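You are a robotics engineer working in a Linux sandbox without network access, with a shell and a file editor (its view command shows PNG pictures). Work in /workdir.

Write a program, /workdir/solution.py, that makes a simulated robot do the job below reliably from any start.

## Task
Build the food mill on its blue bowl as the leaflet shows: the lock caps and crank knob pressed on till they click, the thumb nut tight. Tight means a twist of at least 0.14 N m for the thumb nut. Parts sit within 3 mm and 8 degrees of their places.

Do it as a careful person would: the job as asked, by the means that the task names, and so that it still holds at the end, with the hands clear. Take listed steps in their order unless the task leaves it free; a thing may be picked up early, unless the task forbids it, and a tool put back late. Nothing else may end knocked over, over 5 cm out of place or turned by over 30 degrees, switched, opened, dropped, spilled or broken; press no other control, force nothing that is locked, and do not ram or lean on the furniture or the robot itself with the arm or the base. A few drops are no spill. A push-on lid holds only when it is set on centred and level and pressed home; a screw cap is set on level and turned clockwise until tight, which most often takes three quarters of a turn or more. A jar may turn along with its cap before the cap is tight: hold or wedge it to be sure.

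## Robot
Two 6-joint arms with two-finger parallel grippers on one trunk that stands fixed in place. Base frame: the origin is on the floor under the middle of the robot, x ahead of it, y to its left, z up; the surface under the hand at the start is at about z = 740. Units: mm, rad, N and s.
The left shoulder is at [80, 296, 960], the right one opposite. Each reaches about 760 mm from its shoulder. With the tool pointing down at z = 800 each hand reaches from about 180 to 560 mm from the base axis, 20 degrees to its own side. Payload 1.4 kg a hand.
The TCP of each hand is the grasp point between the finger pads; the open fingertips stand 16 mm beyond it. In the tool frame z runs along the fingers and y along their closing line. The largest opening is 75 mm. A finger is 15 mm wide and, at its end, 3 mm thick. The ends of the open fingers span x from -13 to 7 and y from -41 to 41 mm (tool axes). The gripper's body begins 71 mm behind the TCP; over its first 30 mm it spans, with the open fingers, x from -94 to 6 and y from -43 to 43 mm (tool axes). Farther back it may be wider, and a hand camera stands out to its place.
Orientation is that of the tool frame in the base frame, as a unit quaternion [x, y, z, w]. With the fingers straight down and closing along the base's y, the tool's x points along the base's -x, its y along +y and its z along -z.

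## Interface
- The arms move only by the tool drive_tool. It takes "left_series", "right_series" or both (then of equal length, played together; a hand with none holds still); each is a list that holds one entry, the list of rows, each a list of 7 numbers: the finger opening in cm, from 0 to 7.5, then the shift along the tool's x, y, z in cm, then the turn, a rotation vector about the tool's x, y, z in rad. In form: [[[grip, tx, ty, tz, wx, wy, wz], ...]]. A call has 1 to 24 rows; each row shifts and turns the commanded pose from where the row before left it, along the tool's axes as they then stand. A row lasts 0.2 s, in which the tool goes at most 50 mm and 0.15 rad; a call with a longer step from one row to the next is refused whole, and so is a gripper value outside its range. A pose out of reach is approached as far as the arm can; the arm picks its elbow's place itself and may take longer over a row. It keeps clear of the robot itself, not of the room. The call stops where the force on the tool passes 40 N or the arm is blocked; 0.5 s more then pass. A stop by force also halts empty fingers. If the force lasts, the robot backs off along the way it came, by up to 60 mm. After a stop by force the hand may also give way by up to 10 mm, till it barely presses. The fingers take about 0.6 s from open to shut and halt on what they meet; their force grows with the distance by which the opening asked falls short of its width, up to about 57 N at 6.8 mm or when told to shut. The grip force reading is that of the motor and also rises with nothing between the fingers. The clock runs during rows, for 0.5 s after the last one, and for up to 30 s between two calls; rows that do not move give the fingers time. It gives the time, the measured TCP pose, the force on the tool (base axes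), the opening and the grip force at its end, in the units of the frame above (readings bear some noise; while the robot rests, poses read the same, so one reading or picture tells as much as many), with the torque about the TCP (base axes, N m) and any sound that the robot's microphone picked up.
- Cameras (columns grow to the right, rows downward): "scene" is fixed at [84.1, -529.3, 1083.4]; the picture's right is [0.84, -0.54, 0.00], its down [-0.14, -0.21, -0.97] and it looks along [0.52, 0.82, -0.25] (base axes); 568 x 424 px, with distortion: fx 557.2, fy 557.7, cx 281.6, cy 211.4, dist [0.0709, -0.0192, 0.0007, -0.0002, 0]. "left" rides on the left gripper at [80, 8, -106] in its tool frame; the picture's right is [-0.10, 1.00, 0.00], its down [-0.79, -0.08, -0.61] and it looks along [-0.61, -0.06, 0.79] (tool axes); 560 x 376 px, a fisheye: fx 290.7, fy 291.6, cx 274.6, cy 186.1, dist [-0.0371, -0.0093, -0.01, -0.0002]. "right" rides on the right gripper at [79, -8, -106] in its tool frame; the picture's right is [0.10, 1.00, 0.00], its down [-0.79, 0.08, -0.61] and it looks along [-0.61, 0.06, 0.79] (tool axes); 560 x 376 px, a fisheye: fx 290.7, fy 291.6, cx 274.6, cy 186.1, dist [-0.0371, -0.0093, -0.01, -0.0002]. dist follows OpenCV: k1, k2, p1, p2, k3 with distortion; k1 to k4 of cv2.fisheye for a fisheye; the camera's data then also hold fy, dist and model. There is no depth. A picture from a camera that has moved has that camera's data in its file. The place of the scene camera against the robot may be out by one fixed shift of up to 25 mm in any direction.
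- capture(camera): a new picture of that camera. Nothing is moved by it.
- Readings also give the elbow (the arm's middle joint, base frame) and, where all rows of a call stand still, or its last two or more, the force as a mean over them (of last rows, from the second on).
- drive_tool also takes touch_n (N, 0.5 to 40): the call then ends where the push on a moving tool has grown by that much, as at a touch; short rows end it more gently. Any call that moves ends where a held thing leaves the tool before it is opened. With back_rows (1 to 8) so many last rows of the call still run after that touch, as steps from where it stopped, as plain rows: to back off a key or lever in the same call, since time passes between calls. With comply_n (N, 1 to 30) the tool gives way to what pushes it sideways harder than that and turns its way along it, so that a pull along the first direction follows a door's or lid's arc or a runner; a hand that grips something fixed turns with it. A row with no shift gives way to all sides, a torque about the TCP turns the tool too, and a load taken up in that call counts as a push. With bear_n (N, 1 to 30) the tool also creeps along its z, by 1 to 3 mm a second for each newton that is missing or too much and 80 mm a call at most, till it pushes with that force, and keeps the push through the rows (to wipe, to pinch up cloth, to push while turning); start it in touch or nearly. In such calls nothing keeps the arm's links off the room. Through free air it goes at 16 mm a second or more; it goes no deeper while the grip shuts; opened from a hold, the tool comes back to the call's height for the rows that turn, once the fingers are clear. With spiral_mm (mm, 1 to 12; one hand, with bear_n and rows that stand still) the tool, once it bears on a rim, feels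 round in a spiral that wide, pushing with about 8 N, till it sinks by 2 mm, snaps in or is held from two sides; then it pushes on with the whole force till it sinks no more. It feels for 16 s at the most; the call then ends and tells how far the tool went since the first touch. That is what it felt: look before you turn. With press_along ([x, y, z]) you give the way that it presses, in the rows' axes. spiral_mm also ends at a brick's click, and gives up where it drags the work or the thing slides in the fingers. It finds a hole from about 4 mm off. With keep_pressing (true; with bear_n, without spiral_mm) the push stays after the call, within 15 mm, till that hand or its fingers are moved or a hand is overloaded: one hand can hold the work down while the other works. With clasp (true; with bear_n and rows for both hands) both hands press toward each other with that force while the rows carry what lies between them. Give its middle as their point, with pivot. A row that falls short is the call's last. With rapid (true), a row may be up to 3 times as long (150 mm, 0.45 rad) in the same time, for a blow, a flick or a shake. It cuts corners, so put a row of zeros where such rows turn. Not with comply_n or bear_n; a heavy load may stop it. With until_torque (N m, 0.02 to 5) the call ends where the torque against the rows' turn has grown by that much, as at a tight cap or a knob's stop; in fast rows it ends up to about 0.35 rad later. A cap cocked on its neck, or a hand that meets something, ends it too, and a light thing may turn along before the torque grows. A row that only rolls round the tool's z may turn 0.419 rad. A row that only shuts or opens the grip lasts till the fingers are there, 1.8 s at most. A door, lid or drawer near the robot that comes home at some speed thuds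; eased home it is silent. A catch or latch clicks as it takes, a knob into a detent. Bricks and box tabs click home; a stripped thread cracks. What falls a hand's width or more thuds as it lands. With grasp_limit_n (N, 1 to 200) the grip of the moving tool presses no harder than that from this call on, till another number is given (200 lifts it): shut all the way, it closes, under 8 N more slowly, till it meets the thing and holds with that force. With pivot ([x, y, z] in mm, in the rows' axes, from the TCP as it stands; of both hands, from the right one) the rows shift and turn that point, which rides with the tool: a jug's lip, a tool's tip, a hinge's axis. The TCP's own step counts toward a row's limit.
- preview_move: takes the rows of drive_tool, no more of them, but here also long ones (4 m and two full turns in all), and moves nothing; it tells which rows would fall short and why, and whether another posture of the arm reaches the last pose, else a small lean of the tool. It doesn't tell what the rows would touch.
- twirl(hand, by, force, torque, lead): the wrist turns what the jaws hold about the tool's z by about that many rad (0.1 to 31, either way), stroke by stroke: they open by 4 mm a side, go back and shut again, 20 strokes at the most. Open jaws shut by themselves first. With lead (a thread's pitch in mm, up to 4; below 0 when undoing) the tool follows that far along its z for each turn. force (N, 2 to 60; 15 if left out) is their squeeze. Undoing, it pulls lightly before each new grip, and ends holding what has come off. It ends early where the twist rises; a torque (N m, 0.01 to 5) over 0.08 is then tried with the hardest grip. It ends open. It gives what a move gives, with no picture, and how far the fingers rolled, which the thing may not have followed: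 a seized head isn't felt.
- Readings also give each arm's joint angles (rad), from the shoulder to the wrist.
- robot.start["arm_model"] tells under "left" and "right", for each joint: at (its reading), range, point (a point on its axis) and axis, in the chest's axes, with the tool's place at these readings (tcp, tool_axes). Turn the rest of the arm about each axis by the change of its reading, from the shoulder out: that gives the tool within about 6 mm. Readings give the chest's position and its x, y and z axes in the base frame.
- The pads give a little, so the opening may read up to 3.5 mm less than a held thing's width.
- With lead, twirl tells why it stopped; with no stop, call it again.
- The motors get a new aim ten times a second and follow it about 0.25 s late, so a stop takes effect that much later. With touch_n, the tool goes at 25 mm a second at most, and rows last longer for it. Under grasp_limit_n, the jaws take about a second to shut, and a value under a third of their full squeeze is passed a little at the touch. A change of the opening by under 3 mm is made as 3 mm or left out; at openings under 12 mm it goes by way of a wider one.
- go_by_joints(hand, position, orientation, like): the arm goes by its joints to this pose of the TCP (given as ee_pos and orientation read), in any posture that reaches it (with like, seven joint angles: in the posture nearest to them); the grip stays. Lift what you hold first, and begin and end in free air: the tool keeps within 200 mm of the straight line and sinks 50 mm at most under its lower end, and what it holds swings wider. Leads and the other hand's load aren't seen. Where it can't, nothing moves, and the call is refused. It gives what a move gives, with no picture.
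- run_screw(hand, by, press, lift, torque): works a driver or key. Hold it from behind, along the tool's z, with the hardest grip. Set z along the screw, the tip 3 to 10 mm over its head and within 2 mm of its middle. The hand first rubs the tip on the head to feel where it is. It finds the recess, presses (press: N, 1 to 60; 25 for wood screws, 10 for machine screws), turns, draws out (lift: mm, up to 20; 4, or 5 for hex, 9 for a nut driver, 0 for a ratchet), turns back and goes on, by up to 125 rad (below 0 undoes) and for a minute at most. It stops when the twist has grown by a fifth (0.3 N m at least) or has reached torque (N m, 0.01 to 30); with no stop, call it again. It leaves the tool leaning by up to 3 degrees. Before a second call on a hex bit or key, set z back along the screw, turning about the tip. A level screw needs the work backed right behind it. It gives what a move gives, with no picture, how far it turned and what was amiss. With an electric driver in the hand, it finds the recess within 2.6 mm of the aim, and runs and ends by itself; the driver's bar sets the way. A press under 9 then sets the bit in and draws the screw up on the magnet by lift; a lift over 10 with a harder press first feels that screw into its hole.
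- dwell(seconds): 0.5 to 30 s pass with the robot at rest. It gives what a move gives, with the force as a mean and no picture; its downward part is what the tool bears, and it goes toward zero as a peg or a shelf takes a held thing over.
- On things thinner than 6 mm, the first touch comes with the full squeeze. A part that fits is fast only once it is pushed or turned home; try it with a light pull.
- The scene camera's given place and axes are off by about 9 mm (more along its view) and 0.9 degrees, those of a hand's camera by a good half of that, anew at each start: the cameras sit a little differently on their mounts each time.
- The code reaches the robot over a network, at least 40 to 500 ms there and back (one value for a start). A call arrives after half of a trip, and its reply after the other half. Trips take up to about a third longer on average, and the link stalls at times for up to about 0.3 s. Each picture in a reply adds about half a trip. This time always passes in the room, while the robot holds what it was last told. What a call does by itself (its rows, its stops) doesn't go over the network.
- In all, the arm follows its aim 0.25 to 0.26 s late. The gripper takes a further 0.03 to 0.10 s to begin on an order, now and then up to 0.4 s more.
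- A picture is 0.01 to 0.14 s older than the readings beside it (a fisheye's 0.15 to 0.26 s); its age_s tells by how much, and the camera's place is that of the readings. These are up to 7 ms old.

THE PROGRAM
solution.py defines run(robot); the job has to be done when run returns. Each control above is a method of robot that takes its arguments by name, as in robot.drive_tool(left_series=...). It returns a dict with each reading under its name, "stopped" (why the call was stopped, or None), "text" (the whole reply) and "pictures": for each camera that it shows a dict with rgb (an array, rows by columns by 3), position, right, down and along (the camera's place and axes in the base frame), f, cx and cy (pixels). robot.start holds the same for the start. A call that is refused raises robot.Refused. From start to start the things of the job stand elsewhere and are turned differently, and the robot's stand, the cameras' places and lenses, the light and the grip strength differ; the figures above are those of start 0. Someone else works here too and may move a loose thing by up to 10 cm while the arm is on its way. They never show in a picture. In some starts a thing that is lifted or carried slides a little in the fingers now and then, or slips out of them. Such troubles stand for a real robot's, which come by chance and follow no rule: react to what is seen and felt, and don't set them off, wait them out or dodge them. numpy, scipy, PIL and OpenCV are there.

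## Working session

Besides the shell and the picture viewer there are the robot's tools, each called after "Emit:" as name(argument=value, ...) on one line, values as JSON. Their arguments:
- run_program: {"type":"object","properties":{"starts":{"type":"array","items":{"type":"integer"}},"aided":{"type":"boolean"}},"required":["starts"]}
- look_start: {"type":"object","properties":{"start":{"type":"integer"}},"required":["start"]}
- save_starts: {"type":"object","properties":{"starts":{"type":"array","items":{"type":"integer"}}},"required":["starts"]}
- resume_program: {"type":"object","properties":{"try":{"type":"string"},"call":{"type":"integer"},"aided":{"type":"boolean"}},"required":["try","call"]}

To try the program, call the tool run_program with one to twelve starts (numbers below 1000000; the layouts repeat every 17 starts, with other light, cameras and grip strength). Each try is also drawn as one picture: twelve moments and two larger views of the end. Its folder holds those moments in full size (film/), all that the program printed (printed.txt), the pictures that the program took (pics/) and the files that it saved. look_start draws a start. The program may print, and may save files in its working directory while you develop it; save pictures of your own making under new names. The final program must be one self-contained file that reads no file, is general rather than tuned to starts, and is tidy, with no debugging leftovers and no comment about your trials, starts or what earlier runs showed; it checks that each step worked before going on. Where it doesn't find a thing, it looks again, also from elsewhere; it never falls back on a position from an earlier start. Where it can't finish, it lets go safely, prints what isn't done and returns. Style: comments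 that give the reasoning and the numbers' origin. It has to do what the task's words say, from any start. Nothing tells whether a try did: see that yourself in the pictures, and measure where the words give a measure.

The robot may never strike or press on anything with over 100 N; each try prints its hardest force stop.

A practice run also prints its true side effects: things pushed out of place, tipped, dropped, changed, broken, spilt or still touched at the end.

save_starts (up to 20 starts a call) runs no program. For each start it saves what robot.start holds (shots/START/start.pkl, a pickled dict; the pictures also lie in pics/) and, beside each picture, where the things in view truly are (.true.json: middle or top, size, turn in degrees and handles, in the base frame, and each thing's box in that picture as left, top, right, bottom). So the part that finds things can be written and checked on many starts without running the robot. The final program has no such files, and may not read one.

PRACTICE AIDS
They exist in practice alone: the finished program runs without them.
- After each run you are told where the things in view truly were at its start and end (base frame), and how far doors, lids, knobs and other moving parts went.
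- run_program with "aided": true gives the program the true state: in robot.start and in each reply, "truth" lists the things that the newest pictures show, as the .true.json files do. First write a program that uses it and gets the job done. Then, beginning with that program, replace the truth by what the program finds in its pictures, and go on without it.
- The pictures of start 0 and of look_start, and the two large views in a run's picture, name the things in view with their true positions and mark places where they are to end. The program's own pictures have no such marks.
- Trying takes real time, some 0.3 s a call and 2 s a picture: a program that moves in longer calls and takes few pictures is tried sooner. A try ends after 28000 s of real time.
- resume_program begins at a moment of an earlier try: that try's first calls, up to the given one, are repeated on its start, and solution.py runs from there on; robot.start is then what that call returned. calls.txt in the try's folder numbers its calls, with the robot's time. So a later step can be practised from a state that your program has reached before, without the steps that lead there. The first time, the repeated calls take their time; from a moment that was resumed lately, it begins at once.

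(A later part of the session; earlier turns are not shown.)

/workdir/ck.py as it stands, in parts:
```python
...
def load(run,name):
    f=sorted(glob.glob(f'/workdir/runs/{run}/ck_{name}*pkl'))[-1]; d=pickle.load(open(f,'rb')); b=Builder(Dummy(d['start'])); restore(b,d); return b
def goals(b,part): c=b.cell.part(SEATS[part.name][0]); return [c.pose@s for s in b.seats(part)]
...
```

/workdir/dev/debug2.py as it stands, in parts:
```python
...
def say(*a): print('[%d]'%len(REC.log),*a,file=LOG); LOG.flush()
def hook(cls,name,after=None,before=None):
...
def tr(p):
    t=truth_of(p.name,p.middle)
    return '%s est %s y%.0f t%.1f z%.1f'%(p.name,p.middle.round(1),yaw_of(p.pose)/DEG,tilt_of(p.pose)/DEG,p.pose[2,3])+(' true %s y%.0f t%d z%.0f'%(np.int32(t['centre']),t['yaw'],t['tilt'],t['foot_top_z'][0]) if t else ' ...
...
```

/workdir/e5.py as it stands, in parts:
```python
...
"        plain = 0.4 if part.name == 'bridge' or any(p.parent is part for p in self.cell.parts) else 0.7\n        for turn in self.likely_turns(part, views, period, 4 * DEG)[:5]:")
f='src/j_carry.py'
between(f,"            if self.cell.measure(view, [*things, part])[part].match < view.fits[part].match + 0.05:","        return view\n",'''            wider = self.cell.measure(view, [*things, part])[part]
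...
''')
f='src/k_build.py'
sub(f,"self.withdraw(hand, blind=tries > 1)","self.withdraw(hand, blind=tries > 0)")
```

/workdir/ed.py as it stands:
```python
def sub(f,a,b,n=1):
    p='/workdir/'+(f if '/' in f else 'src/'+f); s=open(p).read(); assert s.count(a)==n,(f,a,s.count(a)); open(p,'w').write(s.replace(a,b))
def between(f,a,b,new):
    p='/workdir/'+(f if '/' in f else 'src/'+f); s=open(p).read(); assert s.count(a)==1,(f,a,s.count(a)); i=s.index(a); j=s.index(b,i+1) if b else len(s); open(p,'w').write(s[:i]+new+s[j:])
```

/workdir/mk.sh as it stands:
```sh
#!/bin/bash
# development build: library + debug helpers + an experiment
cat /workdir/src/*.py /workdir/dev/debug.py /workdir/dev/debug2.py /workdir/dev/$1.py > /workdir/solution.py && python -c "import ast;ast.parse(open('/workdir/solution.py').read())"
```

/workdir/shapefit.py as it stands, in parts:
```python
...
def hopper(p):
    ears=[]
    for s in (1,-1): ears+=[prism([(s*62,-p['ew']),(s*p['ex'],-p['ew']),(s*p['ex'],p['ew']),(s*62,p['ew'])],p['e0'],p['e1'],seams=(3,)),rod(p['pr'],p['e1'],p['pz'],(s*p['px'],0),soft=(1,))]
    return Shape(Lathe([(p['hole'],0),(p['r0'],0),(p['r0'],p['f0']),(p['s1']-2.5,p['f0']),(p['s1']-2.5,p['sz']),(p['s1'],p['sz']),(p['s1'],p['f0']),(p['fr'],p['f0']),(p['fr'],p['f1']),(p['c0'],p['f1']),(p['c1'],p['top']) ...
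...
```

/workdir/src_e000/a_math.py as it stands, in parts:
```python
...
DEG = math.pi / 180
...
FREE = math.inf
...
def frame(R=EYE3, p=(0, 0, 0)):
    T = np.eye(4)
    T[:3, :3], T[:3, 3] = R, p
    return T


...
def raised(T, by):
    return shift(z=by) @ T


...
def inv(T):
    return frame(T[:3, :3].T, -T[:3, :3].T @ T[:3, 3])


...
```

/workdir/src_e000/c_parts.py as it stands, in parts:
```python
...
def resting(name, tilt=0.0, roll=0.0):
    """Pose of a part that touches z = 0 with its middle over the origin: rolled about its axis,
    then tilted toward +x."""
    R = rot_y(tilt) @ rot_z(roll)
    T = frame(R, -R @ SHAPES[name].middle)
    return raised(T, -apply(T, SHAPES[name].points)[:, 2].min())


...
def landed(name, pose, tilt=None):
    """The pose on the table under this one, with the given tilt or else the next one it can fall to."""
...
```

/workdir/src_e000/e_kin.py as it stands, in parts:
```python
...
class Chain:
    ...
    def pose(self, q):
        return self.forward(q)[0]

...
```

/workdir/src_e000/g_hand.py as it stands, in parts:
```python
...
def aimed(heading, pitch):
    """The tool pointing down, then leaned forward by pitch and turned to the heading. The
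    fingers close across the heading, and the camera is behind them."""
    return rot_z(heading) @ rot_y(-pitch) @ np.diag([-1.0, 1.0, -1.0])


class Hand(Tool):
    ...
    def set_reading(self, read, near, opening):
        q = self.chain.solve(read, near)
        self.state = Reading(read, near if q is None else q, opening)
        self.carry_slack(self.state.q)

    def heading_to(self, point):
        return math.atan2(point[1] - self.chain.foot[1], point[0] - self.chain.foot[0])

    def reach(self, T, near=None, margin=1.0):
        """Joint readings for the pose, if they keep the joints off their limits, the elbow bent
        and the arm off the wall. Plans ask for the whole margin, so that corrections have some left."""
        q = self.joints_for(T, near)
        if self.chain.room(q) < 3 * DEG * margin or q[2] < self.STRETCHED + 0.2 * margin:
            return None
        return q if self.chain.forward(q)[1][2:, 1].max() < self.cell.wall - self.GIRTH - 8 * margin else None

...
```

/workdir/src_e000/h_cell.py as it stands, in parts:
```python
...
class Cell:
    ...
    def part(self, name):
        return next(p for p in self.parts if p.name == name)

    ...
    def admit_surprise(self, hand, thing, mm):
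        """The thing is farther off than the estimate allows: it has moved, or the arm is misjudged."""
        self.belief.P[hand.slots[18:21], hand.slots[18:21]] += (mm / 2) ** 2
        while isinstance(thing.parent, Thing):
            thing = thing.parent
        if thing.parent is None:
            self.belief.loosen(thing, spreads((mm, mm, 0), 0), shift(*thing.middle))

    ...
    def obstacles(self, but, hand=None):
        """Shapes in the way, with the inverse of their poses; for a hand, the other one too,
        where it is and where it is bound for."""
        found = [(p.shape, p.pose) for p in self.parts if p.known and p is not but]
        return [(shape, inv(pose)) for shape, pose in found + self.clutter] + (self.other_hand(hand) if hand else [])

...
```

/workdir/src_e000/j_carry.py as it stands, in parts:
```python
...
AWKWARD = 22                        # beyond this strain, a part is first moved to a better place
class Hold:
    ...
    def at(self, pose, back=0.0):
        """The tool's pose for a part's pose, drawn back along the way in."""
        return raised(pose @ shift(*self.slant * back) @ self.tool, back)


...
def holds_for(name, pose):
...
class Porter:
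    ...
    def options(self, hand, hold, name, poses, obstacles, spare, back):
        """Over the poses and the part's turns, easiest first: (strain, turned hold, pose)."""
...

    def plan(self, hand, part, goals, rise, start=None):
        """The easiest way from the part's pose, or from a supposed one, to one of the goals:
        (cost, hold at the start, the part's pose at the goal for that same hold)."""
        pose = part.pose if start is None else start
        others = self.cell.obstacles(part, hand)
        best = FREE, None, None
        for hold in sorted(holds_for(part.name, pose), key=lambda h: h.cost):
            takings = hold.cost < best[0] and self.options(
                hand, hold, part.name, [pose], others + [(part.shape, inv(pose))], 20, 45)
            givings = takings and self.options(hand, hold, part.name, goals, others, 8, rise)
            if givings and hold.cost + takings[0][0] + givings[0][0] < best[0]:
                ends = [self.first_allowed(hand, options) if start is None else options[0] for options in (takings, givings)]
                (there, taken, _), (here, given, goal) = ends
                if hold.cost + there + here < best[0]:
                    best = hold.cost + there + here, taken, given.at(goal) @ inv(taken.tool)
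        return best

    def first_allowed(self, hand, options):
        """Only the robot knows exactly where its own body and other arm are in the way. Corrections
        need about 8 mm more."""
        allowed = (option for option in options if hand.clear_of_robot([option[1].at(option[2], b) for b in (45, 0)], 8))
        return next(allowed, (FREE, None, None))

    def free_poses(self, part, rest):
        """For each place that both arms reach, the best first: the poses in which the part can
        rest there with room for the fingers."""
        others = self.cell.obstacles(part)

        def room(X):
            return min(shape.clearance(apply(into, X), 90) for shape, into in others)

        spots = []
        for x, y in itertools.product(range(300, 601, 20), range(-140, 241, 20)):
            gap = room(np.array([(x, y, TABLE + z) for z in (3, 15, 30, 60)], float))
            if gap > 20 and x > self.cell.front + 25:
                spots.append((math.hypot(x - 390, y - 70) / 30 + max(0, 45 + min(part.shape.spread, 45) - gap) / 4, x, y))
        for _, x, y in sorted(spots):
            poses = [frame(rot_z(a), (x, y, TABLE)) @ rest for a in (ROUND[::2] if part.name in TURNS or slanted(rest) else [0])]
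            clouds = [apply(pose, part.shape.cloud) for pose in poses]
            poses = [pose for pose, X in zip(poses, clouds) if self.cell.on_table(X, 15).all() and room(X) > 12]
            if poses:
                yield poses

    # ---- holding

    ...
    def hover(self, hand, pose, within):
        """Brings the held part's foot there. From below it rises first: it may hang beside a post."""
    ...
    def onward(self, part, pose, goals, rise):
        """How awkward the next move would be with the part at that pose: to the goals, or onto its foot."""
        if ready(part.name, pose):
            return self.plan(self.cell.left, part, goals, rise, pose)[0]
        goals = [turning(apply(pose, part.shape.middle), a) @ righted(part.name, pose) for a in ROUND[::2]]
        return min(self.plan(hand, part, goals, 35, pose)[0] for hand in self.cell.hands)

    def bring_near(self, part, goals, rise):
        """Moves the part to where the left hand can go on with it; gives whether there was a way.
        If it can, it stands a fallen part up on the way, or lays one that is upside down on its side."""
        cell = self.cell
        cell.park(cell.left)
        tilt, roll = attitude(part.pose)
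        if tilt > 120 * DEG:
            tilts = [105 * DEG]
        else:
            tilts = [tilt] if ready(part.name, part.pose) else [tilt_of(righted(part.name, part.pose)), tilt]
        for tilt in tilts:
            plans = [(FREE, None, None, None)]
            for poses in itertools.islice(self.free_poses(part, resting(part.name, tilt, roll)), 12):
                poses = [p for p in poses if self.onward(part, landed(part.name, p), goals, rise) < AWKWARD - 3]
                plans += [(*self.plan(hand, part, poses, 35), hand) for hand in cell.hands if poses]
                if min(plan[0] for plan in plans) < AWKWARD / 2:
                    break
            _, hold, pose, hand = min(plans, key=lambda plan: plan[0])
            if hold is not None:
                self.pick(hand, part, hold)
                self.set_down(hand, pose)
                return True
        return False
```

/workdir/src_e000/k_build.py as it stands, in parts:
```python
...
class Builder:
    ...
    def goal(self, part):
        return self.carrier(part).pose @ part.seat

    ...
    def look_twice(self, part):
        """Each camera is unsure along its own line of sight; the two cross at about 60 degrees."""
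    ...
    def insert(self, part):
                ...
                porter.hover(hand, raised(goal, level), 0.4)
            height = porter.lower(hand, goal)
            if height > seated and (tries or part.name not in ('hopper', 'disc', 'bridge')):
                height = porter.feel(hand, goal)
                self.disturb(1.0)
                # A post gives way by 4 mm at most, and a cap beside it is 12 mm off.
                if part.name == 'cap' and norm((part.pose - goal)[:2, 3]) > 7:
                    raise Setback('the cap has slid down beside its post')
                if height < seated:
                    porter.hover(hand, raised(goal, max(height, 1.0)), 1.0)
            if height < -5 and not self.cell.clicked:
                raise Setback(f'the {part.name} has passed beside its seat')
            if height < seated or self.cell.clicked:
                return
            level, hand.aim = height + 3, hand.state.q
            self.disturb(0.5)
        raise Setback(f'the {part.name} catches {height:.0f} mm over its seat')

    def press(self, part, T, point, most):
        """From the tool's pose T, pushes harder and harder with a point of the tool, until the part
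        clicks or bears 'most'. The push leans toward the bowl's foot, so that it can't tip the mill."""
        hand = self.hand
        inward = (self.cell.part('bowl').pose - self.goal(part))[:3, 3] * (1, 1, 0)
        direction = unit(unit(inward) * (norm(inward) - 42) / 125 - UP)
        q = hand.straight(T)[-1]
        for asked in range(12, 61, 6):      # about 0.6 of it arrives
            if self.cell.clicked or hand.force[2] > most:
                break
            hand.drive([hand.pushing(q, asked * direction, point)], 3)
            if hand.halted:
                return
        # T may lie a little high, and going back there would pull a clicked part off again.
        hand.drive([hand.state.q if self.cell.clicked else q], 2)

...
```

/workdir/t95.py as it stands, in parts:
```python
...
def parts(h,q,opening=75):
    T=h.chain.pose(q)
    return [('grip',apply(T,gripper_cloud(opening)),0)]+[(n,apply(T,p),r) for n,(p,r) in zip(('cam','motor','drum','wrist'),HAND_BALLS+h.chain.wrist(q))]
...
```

```bash
cd /workdir; cat > e20.py <<'E'
from ed import *
sub('src/k_build.py','''                if height < seated:
                    porter.hover(hand, raised(goal, max(height, 1.0)), 1.0)
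''','''                if height < seated and part.name != 'nut':
                    porter.hover(hand, raised(goal, max(height, 1.0)), 1.0)
            if height < seated and part.name == 'nut':
                height = self.check_nut(part)
''')
sub('src/k_build.py','''    def press(self, part, T, point, most):
''','''    def check_nut(self, nut):
        """Gives the held nut's height over its seat as seen. It slips only 4 mm over the shaft's tip
        before the thread begins, and let go on the tip, it would fall into the hopper."""
        self.cell.admit_surprise(self.hand, nut, 3)
        self.look_twice(nut)
        return (nut.pose - self.goal(nut))[2, 3]

    def press(self, part, T, point, most):
''')
sub('src/j_carry.py','''        for hold in sorted(holds_for(part.name, pose), key=lambda h: h.cost):
            takings = hold.cost < best[0] and self.options(
                hand, hold, part.name, [pose], others + [(part.shape, inv(pose))], 20, 45)
''','''        for hold in sorted(holds_for(part.name, pose), key=lambda h: h.cost):
            takings = hold.cost < best[0] and self.takings(hand, hold, part, pose)
''')
sub('src/j_carry.py','''    def plan(self, hand, part, goals, rise, start=None):
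''','''    def takings(self, hand, hold, part, pose):
        return self.options(hand, hold, part.name, [pose], self.cell.obstacles(part, hand) + [(part.shape, inv(pose))], 20, 45)

    def can_take(self, hand, part):
        return any(self.first_allowed(hand, self.takings(hand, hold, part, part.pose))[0] < FREE
                   for hold in holds_for(part.name, part.pose))

    def plan(self, hand, part, goals, rise, start=None):
''')
sub('src/j_carry.py','''        for _, x, y in sorted(spots):
            poses =''','''        offered = []
        for _, x, y in sorted(spots):
            if any(math.dist((x, y), spot) < 25 for spot in offered):
                continue
            poses =''')
sub('src/j_carry.py','''            if poses:
                yield poses
''','''            if poses:
                offered.append((x, y))
                yield poses
''')
sub('src/j_carry.py','''        for tilt in tilts:
            plans = [(FREE, None, None, None)]
            for poses in itertools.islice(self.free_poses(part, resting(part.name, tilt, roll)), 12):
                poses = [p for p in poses if self.onward(part, landed(part.name, p), goals, rise) < AWKWARD - 3]
                plans += [(*self.plan(hand, part, poses, 35), hand) for hand in cell.hands if poses]
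                if min(plan[0] for plan in plans) < AWKWARD / 2:
                    break
''','''        hands = [hand for hand in cell.hands if self.can_take(hand, part)]
        for tilt in tilts if hands else []:
            plans = [(FREE, None, None, None)]
            for tried, poses in enumerate(itertools.islice(self.free_poses(part, resting(part.name, tilt, roll)), 30)):
                poses = [p for p in poses if self.onward(part, landed(part.name, p), goals, rise) < AWKWARD - 3]
                plans += [(*self.plan(hand, part, poses, 35), hand) for hand in hands if poses]
                if min(plan[0] for plan in plans) < (AWKWARD / 2 if tried < 11 else FREE):
                    break
''')
E
python e20.py; cat lib.py; cat > t121.py <<'E'
from ck import *
b=load('062_start180','8_517'); c=b.cell; cap=c.parts[8]; P=b.porter
G=goals(b,cap)
h=c.left; point=(330,290,930); T=frame(aimed(h.heading_to(point),10*DEG),point); q=h.reach(T); h.set_reading(h.chain.pose(q),q,75); h.aim=q
c.left.clear_of_robot=lambda poses,mm: poses[-1][2,3]>800 or poses[-1][0,3]>330
def pick(hand,part,hold): print('pick',hand.side,hold.at(part.pose)[:3,2]); 
def sd(hand,pose): print('down',pose[:3,3])
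P.pick=pick; P.set_down=sd
t=time.time(); print(P.bring_near(cap,G,35),time.time()-t)
E
timeout 500 python t121.py; cat dev/debug2.py | head -120
```

```text
import os; os.environ["OMP_NUM_THREADS"]=os.environ["OPENBLAS_NUM_THREADS"]="1"
import glob
for _f in sorted(glob.glob('/workdir/'+os.environ.get('SRC','src')+'/*.py'))+['/workdir/dev/debug.py']: exec(compile(open(_f).read(),_f,'exec'))
pick right [ 0.62  0.34 -0.71]
down [520.  60. 740.]
True 35.56284737586975
import functools, inspect
class Stop(Exception): pass
def nm(x):
    if isinstance(x,Thing): return x.name
    if isinstance(x,Hand): return x.side[0]
    if isinstance(x,(float,np.floating)): return '%.2f'%x
    if isinstance(x,(int,str,bool,np.bool_)) or x is None: return str(x)
    if isinstance(x,(list,tuple)) and len(x)<10: return '['+','.join(nm(y) for y in x)+']'
    return '.'
def say(*a): print('[%d]'%len(REC.log),*a,file=LOG); LOG.flush()
def hook(cls,name,after=None,before=None):
    f=getattr(cls,name)
    @functools.wraps(f)
    def g(self,*a,**k):
        if before: before(self,*a,**k)
        r=f(self,*a,**k)
        if after: after(self,r,*a,**k)
        return r
    setattr(cls,name,g)
def truth_of(name,near=None):
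    ts=[t for t in REC.newest if TRUE.get(t['name'])==name]
    return None if not ts else ts[0] if near is None else min(ts,key=lambda t:norm(t['centre']-near))
def tr(p):
    t=truth_of(p.name,p.middle)
    return '%s est %s y%.0f t%.1f z%.1f'%(p.name,p.middle.round(1),yaw_of(p.pose)/DEG,tilt_of(p.pose)/DEG,p.pose[2,3])+(' true %s y%.0f t%d z%.0f'%(np.int32(t['centre']),t['yaw'],t['tilt'],t['foot_top_z'][0]) if t else '')
def dump(b):
    c=b.cell; N=c.belief.nodes; ix=lambda n:None if n is None else N.index(n)
    d=dict(P=c.belief.P,start=REC.start0,n=REC.base+REC.count,nodes=[],clutter=[vars(x) for x,_ in c.clutter],cell={k:v for k,v in vars(c).items() if isinstance(v,(int,float,np.floating))},
           tints={h.side:t for h,t in b.finder.table_tints.items()},done=[ix(p) for p in b.done],shaken=b.shaken)
    for n in N:
        e={k:v for k,v in vars(n).items() if k not in('belief','chain','cell','cache','camera','shape','hold')}
        for k in('load','parent'):
            if k in e: e[k]=ix(e[k])
        if 'state' in e: e['state']=(n.state.read,n.state.q,n.state.opening)
        d['nodes'].append(e)
    return d
def mark(b,name):
    d=dump(b); pickle.dump(d,open('ck_%s.pkl'%name,'wb')); say('CHECKPOINT',name,'call',d['n'],'cpu %.0f'%time.process_time(),'peak %d MB'%(__import__('resource').getrusage(0).ru_maxrss/1e3),'clock',[r.get('clock') for n,k,r in REC.log if 'clock' in r][-1:])
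def restore(b,d):
    c=b.cell; N=c.belief.nodes; c.belief.P=d['P']; vars(c).update(d['cell']); c.clutter=[]
    for v in d['clutter']:
        x=Clutter.__new__(Clutter); vars(x).update(v); c.clutter.append((x,np.eye(4)))
    b.finder.table_tints={getattr(c,s):t for s,t in d['tints'].items()}; b.done=[N[i] for i in d['done']]; b.done+=[p for p in c.parts[:1] if p not in b.done]; b.shaken=d.get('shaken',False)
    for n,e in zip(N,d['nodes']):
        for k,v in e.items():
            if k in('load','parent'): v=None if v is None else N[v]
            if k=='state': v=Reading(*v)
            setattr(n,k,v)
    for p in b.done[1:]:
        if p.seat is None: p.seat=p.local.copy()
    c.clicked=False
def instrument():
    os.makedirs('ov',exist_ok=True)
    def looked(s,v,hand,things=()):
        cv2.imwrite('ov/%04d_%s.jpg'%(len(REC.log),hand.side),overlay(v,v.fits),[1,90])
        say('  look',hand.side[0],' '.join('%s:%.2f%s'%(p.name[:3],f.match,'' if f.good else '!') for p,f in v.fits.items()))
    hook(Cell,'look',looked)
    def called(s,r,control,**k):
        if control=='preview_move': return
        e=[l for l in (extra(r) or []) if l and not l.startswith(('picture','left:','right:','left camera','right camera'))] if control!='capture' else []
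        if e: say('  !!',str(e)[:400])
    hook(Cell,'call',called)
    hook(Finder,'survey',lambda s,r:say('survey front %.0f wall %.0f missing'%(s.cell.front,s.cell.wall),[p.name for p in s.cell.parts if not p.known]))
    hook(Finder,'search',None,lambda s,p,*a,**k:say('SEARCH',p.name))
    hook(Finder,'find',lambda s,r,p,*a,**k:s.cell.clutter and say(' find',r,tr(p)))
    hook(Porter,'pick',lambda s,r,h,p,hold,*a:say(' picked',h.side,'open',h.state.opening,'slid',(twist_of(hold.tool@p.local)/spreads(1,1)).round(1)),
         lambda s,h,p,hold,*a:say(' pick',h.side,'pitch %.0f'%(np.arccos(min(1,-hold.at(p.pose)[2,2]))/DEG),tr(p)))
    hook(Porter,'hover',lambda s,r,h,pose,w:say('  hover miss',(h.load.pose[:3,3]-pose[:3,3]).round(1),'F',h.force))
    hook(Cell,'admit_surprise',lambda s,r,h,t,mm:say('  SURPRISE',h.side[0],t.name))
    hook(Builder,'look_twice',lambda s,r,p:(lambda c:say('  seen at',(p.pose[:3,3]-c.pose[:3,3]).round(1) if p.name not in('cap','knob') else (inv(c.pose)@p.pose)[:3,3].round(1),'tilt %.1f'%(tilt_of(p.pose)/DEG),'play %.2f'%(s.hand.errors[24]/DEG)))(s.carrier(p)))
    hook(Porter,'lower',lambda s,r,h,pose:say(' lower',h.load.name,'-> %.1f'%r,'at',(h.load.pose[:3,3]-pose[:3,3]).round(1),'F',h.force))
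    hook(Builder,'press',lambda s,r,*a:say(' pressed',s.cell.clicked,[x[2].get('left_mean force') for x in REC.log[-4:]]))
    hook(Builder,'check_seat',lambda s,r,p:say(' left',tr(p),'|',tr(s.cell.part('hopper'))))
    hook(Porter,'feel',lambda s,r,h,pose:say(' feel',h.load.name,'-> %.1f'%r,'at',(h.load.pose[:3,3]-pose[:3,3]).round(1),'F',h.force))
    def crankinfo(s,r):
        y=lambda n:(truth_of(n) or {}).get('yaw',np.nan); c=s.cell
        say(' crank askew %.1f (true %.0f)'%(r/DEG,wrap(y('crank')-y('rotor'),60)),'crank %.0f/%.0f rotor %.0f/%.0f'%(yaw_of(c.part('crank').pose)/DEG,y('crank'),yaw_of(c.part('rotor').pose)/DEG,y('rotor')),'sd %.1f'%(math.sqrt(c.belief.spread(c.part('rotor'),c.part('crank'))[5,5])/DEG),'nut-rot %.0f'%wrap(y('nut')-y('rotor'),360))
    hook(Builder,'find_crank',crankinfo)
    hook(Builder,'find_mill',lambda s,r:say(' mill',tr(s.cell.part('hopper' if len(s.done)>1 else 'bowl'))))
    hook(Builder,'press_top',None,lambda s,p:say(' PRESS TOP'))
    hook(Cell,'take',None,lambda s,h,share,path,*a:share<0.8 and say(' tight way',h.side,'%.2f'%share))
    hook(Screwing,'tighten',None,lambda s,lo,hi,f:(say(' friction %.3f pitch %.0f'%(f,math.acos(-s.hold[2,2])/DEG)),mark(s.builder,'tighten')))
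    hook(Screwing,'widest',lambda s,r,side:say('  widest %.0f'%(r/DEG)))
    Setback.__init__=lambda s,t:(Exception.__init__(s,t),say('SETBACK',t) if not 'turn is out' in t and sys._getframe(2).f_code.co_name!='lift' else 0)[0]
    hook(Builder,'withdraw',None,lambda s,h,blind:say('WITHDRAW',h.side,nm(h.load),blind))
    hook(Builder,'mount',None,lambda s,p:(say('==',p.name),mark(s,'%d_%d'%(s.cell.parts.index(p),len(REC.log)))))
    hook(Screwing,'run',None,lambda s:mark(s.builder,'screw'))
    hook(Screwing,'stroke',lambda s,r,to,push,*a:say('  stroke',push,np.array(r),'F',REC.log[-4][2]['left_wrist_force']))
    def nutinfo(s,r):
        y=lambda n:(truth_of(n) or {}).get('yaw',np.nan)
        say('  nut over rotor %.1f'%s.nut.local[2,3],'true z',(truth_of('nut') or {}).get('foot_top_z'),'nut-rot %.0f rot %.0f crank %.0f (%.0f) bowl %.0f'%(wrap(y('nut')-y('rotor'),360),y('rotor'),y('crank'),wrap(y('crank')-y('rotor'),60),y('bowl')),tr(s.cell.part('hopper')))
    hook(Screwing,'measure',nutinfo)
def start(robot,ck=None):
    global REC,LOG
    REC=Recorder(robot); REC.start0=robot.start; REC.base=0; LOG=open('trace.txt','w')
    if ck:
        d=pickle.load(open(ck,'rb')); REC.start=REC.start0=d['start']; REC.base=d['n']
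    instrument(); b=Builder(REC)
    if ck: restore(b,d)
    return b
def finish():
    if os.path.exists('pictures.tmp'):
        with open('pictures.tmp','rb') as h:
            for n,k,r in REC.log:
                if n=='capture': r['pictures']=pickle.load(h)
        os.remove('pictures.tmp')
    REC.save()
```

```bash
cd /workdir; cat >> dev/debug2.py <<'E'
E
python - <<'E'
from ed import *
sub('dev/debug2.py',"    hook(Builder,'press',","    hook(Builder,'check_nut',lambda s,r,p:say(' NUTCHECK %.1f'%r,tr(p),tr(s.cell.part('rotor'))))\n    hook(Builder,'press',")
E
./mk.sh full; cp -r src src_e063
```

```text
(no output)
```

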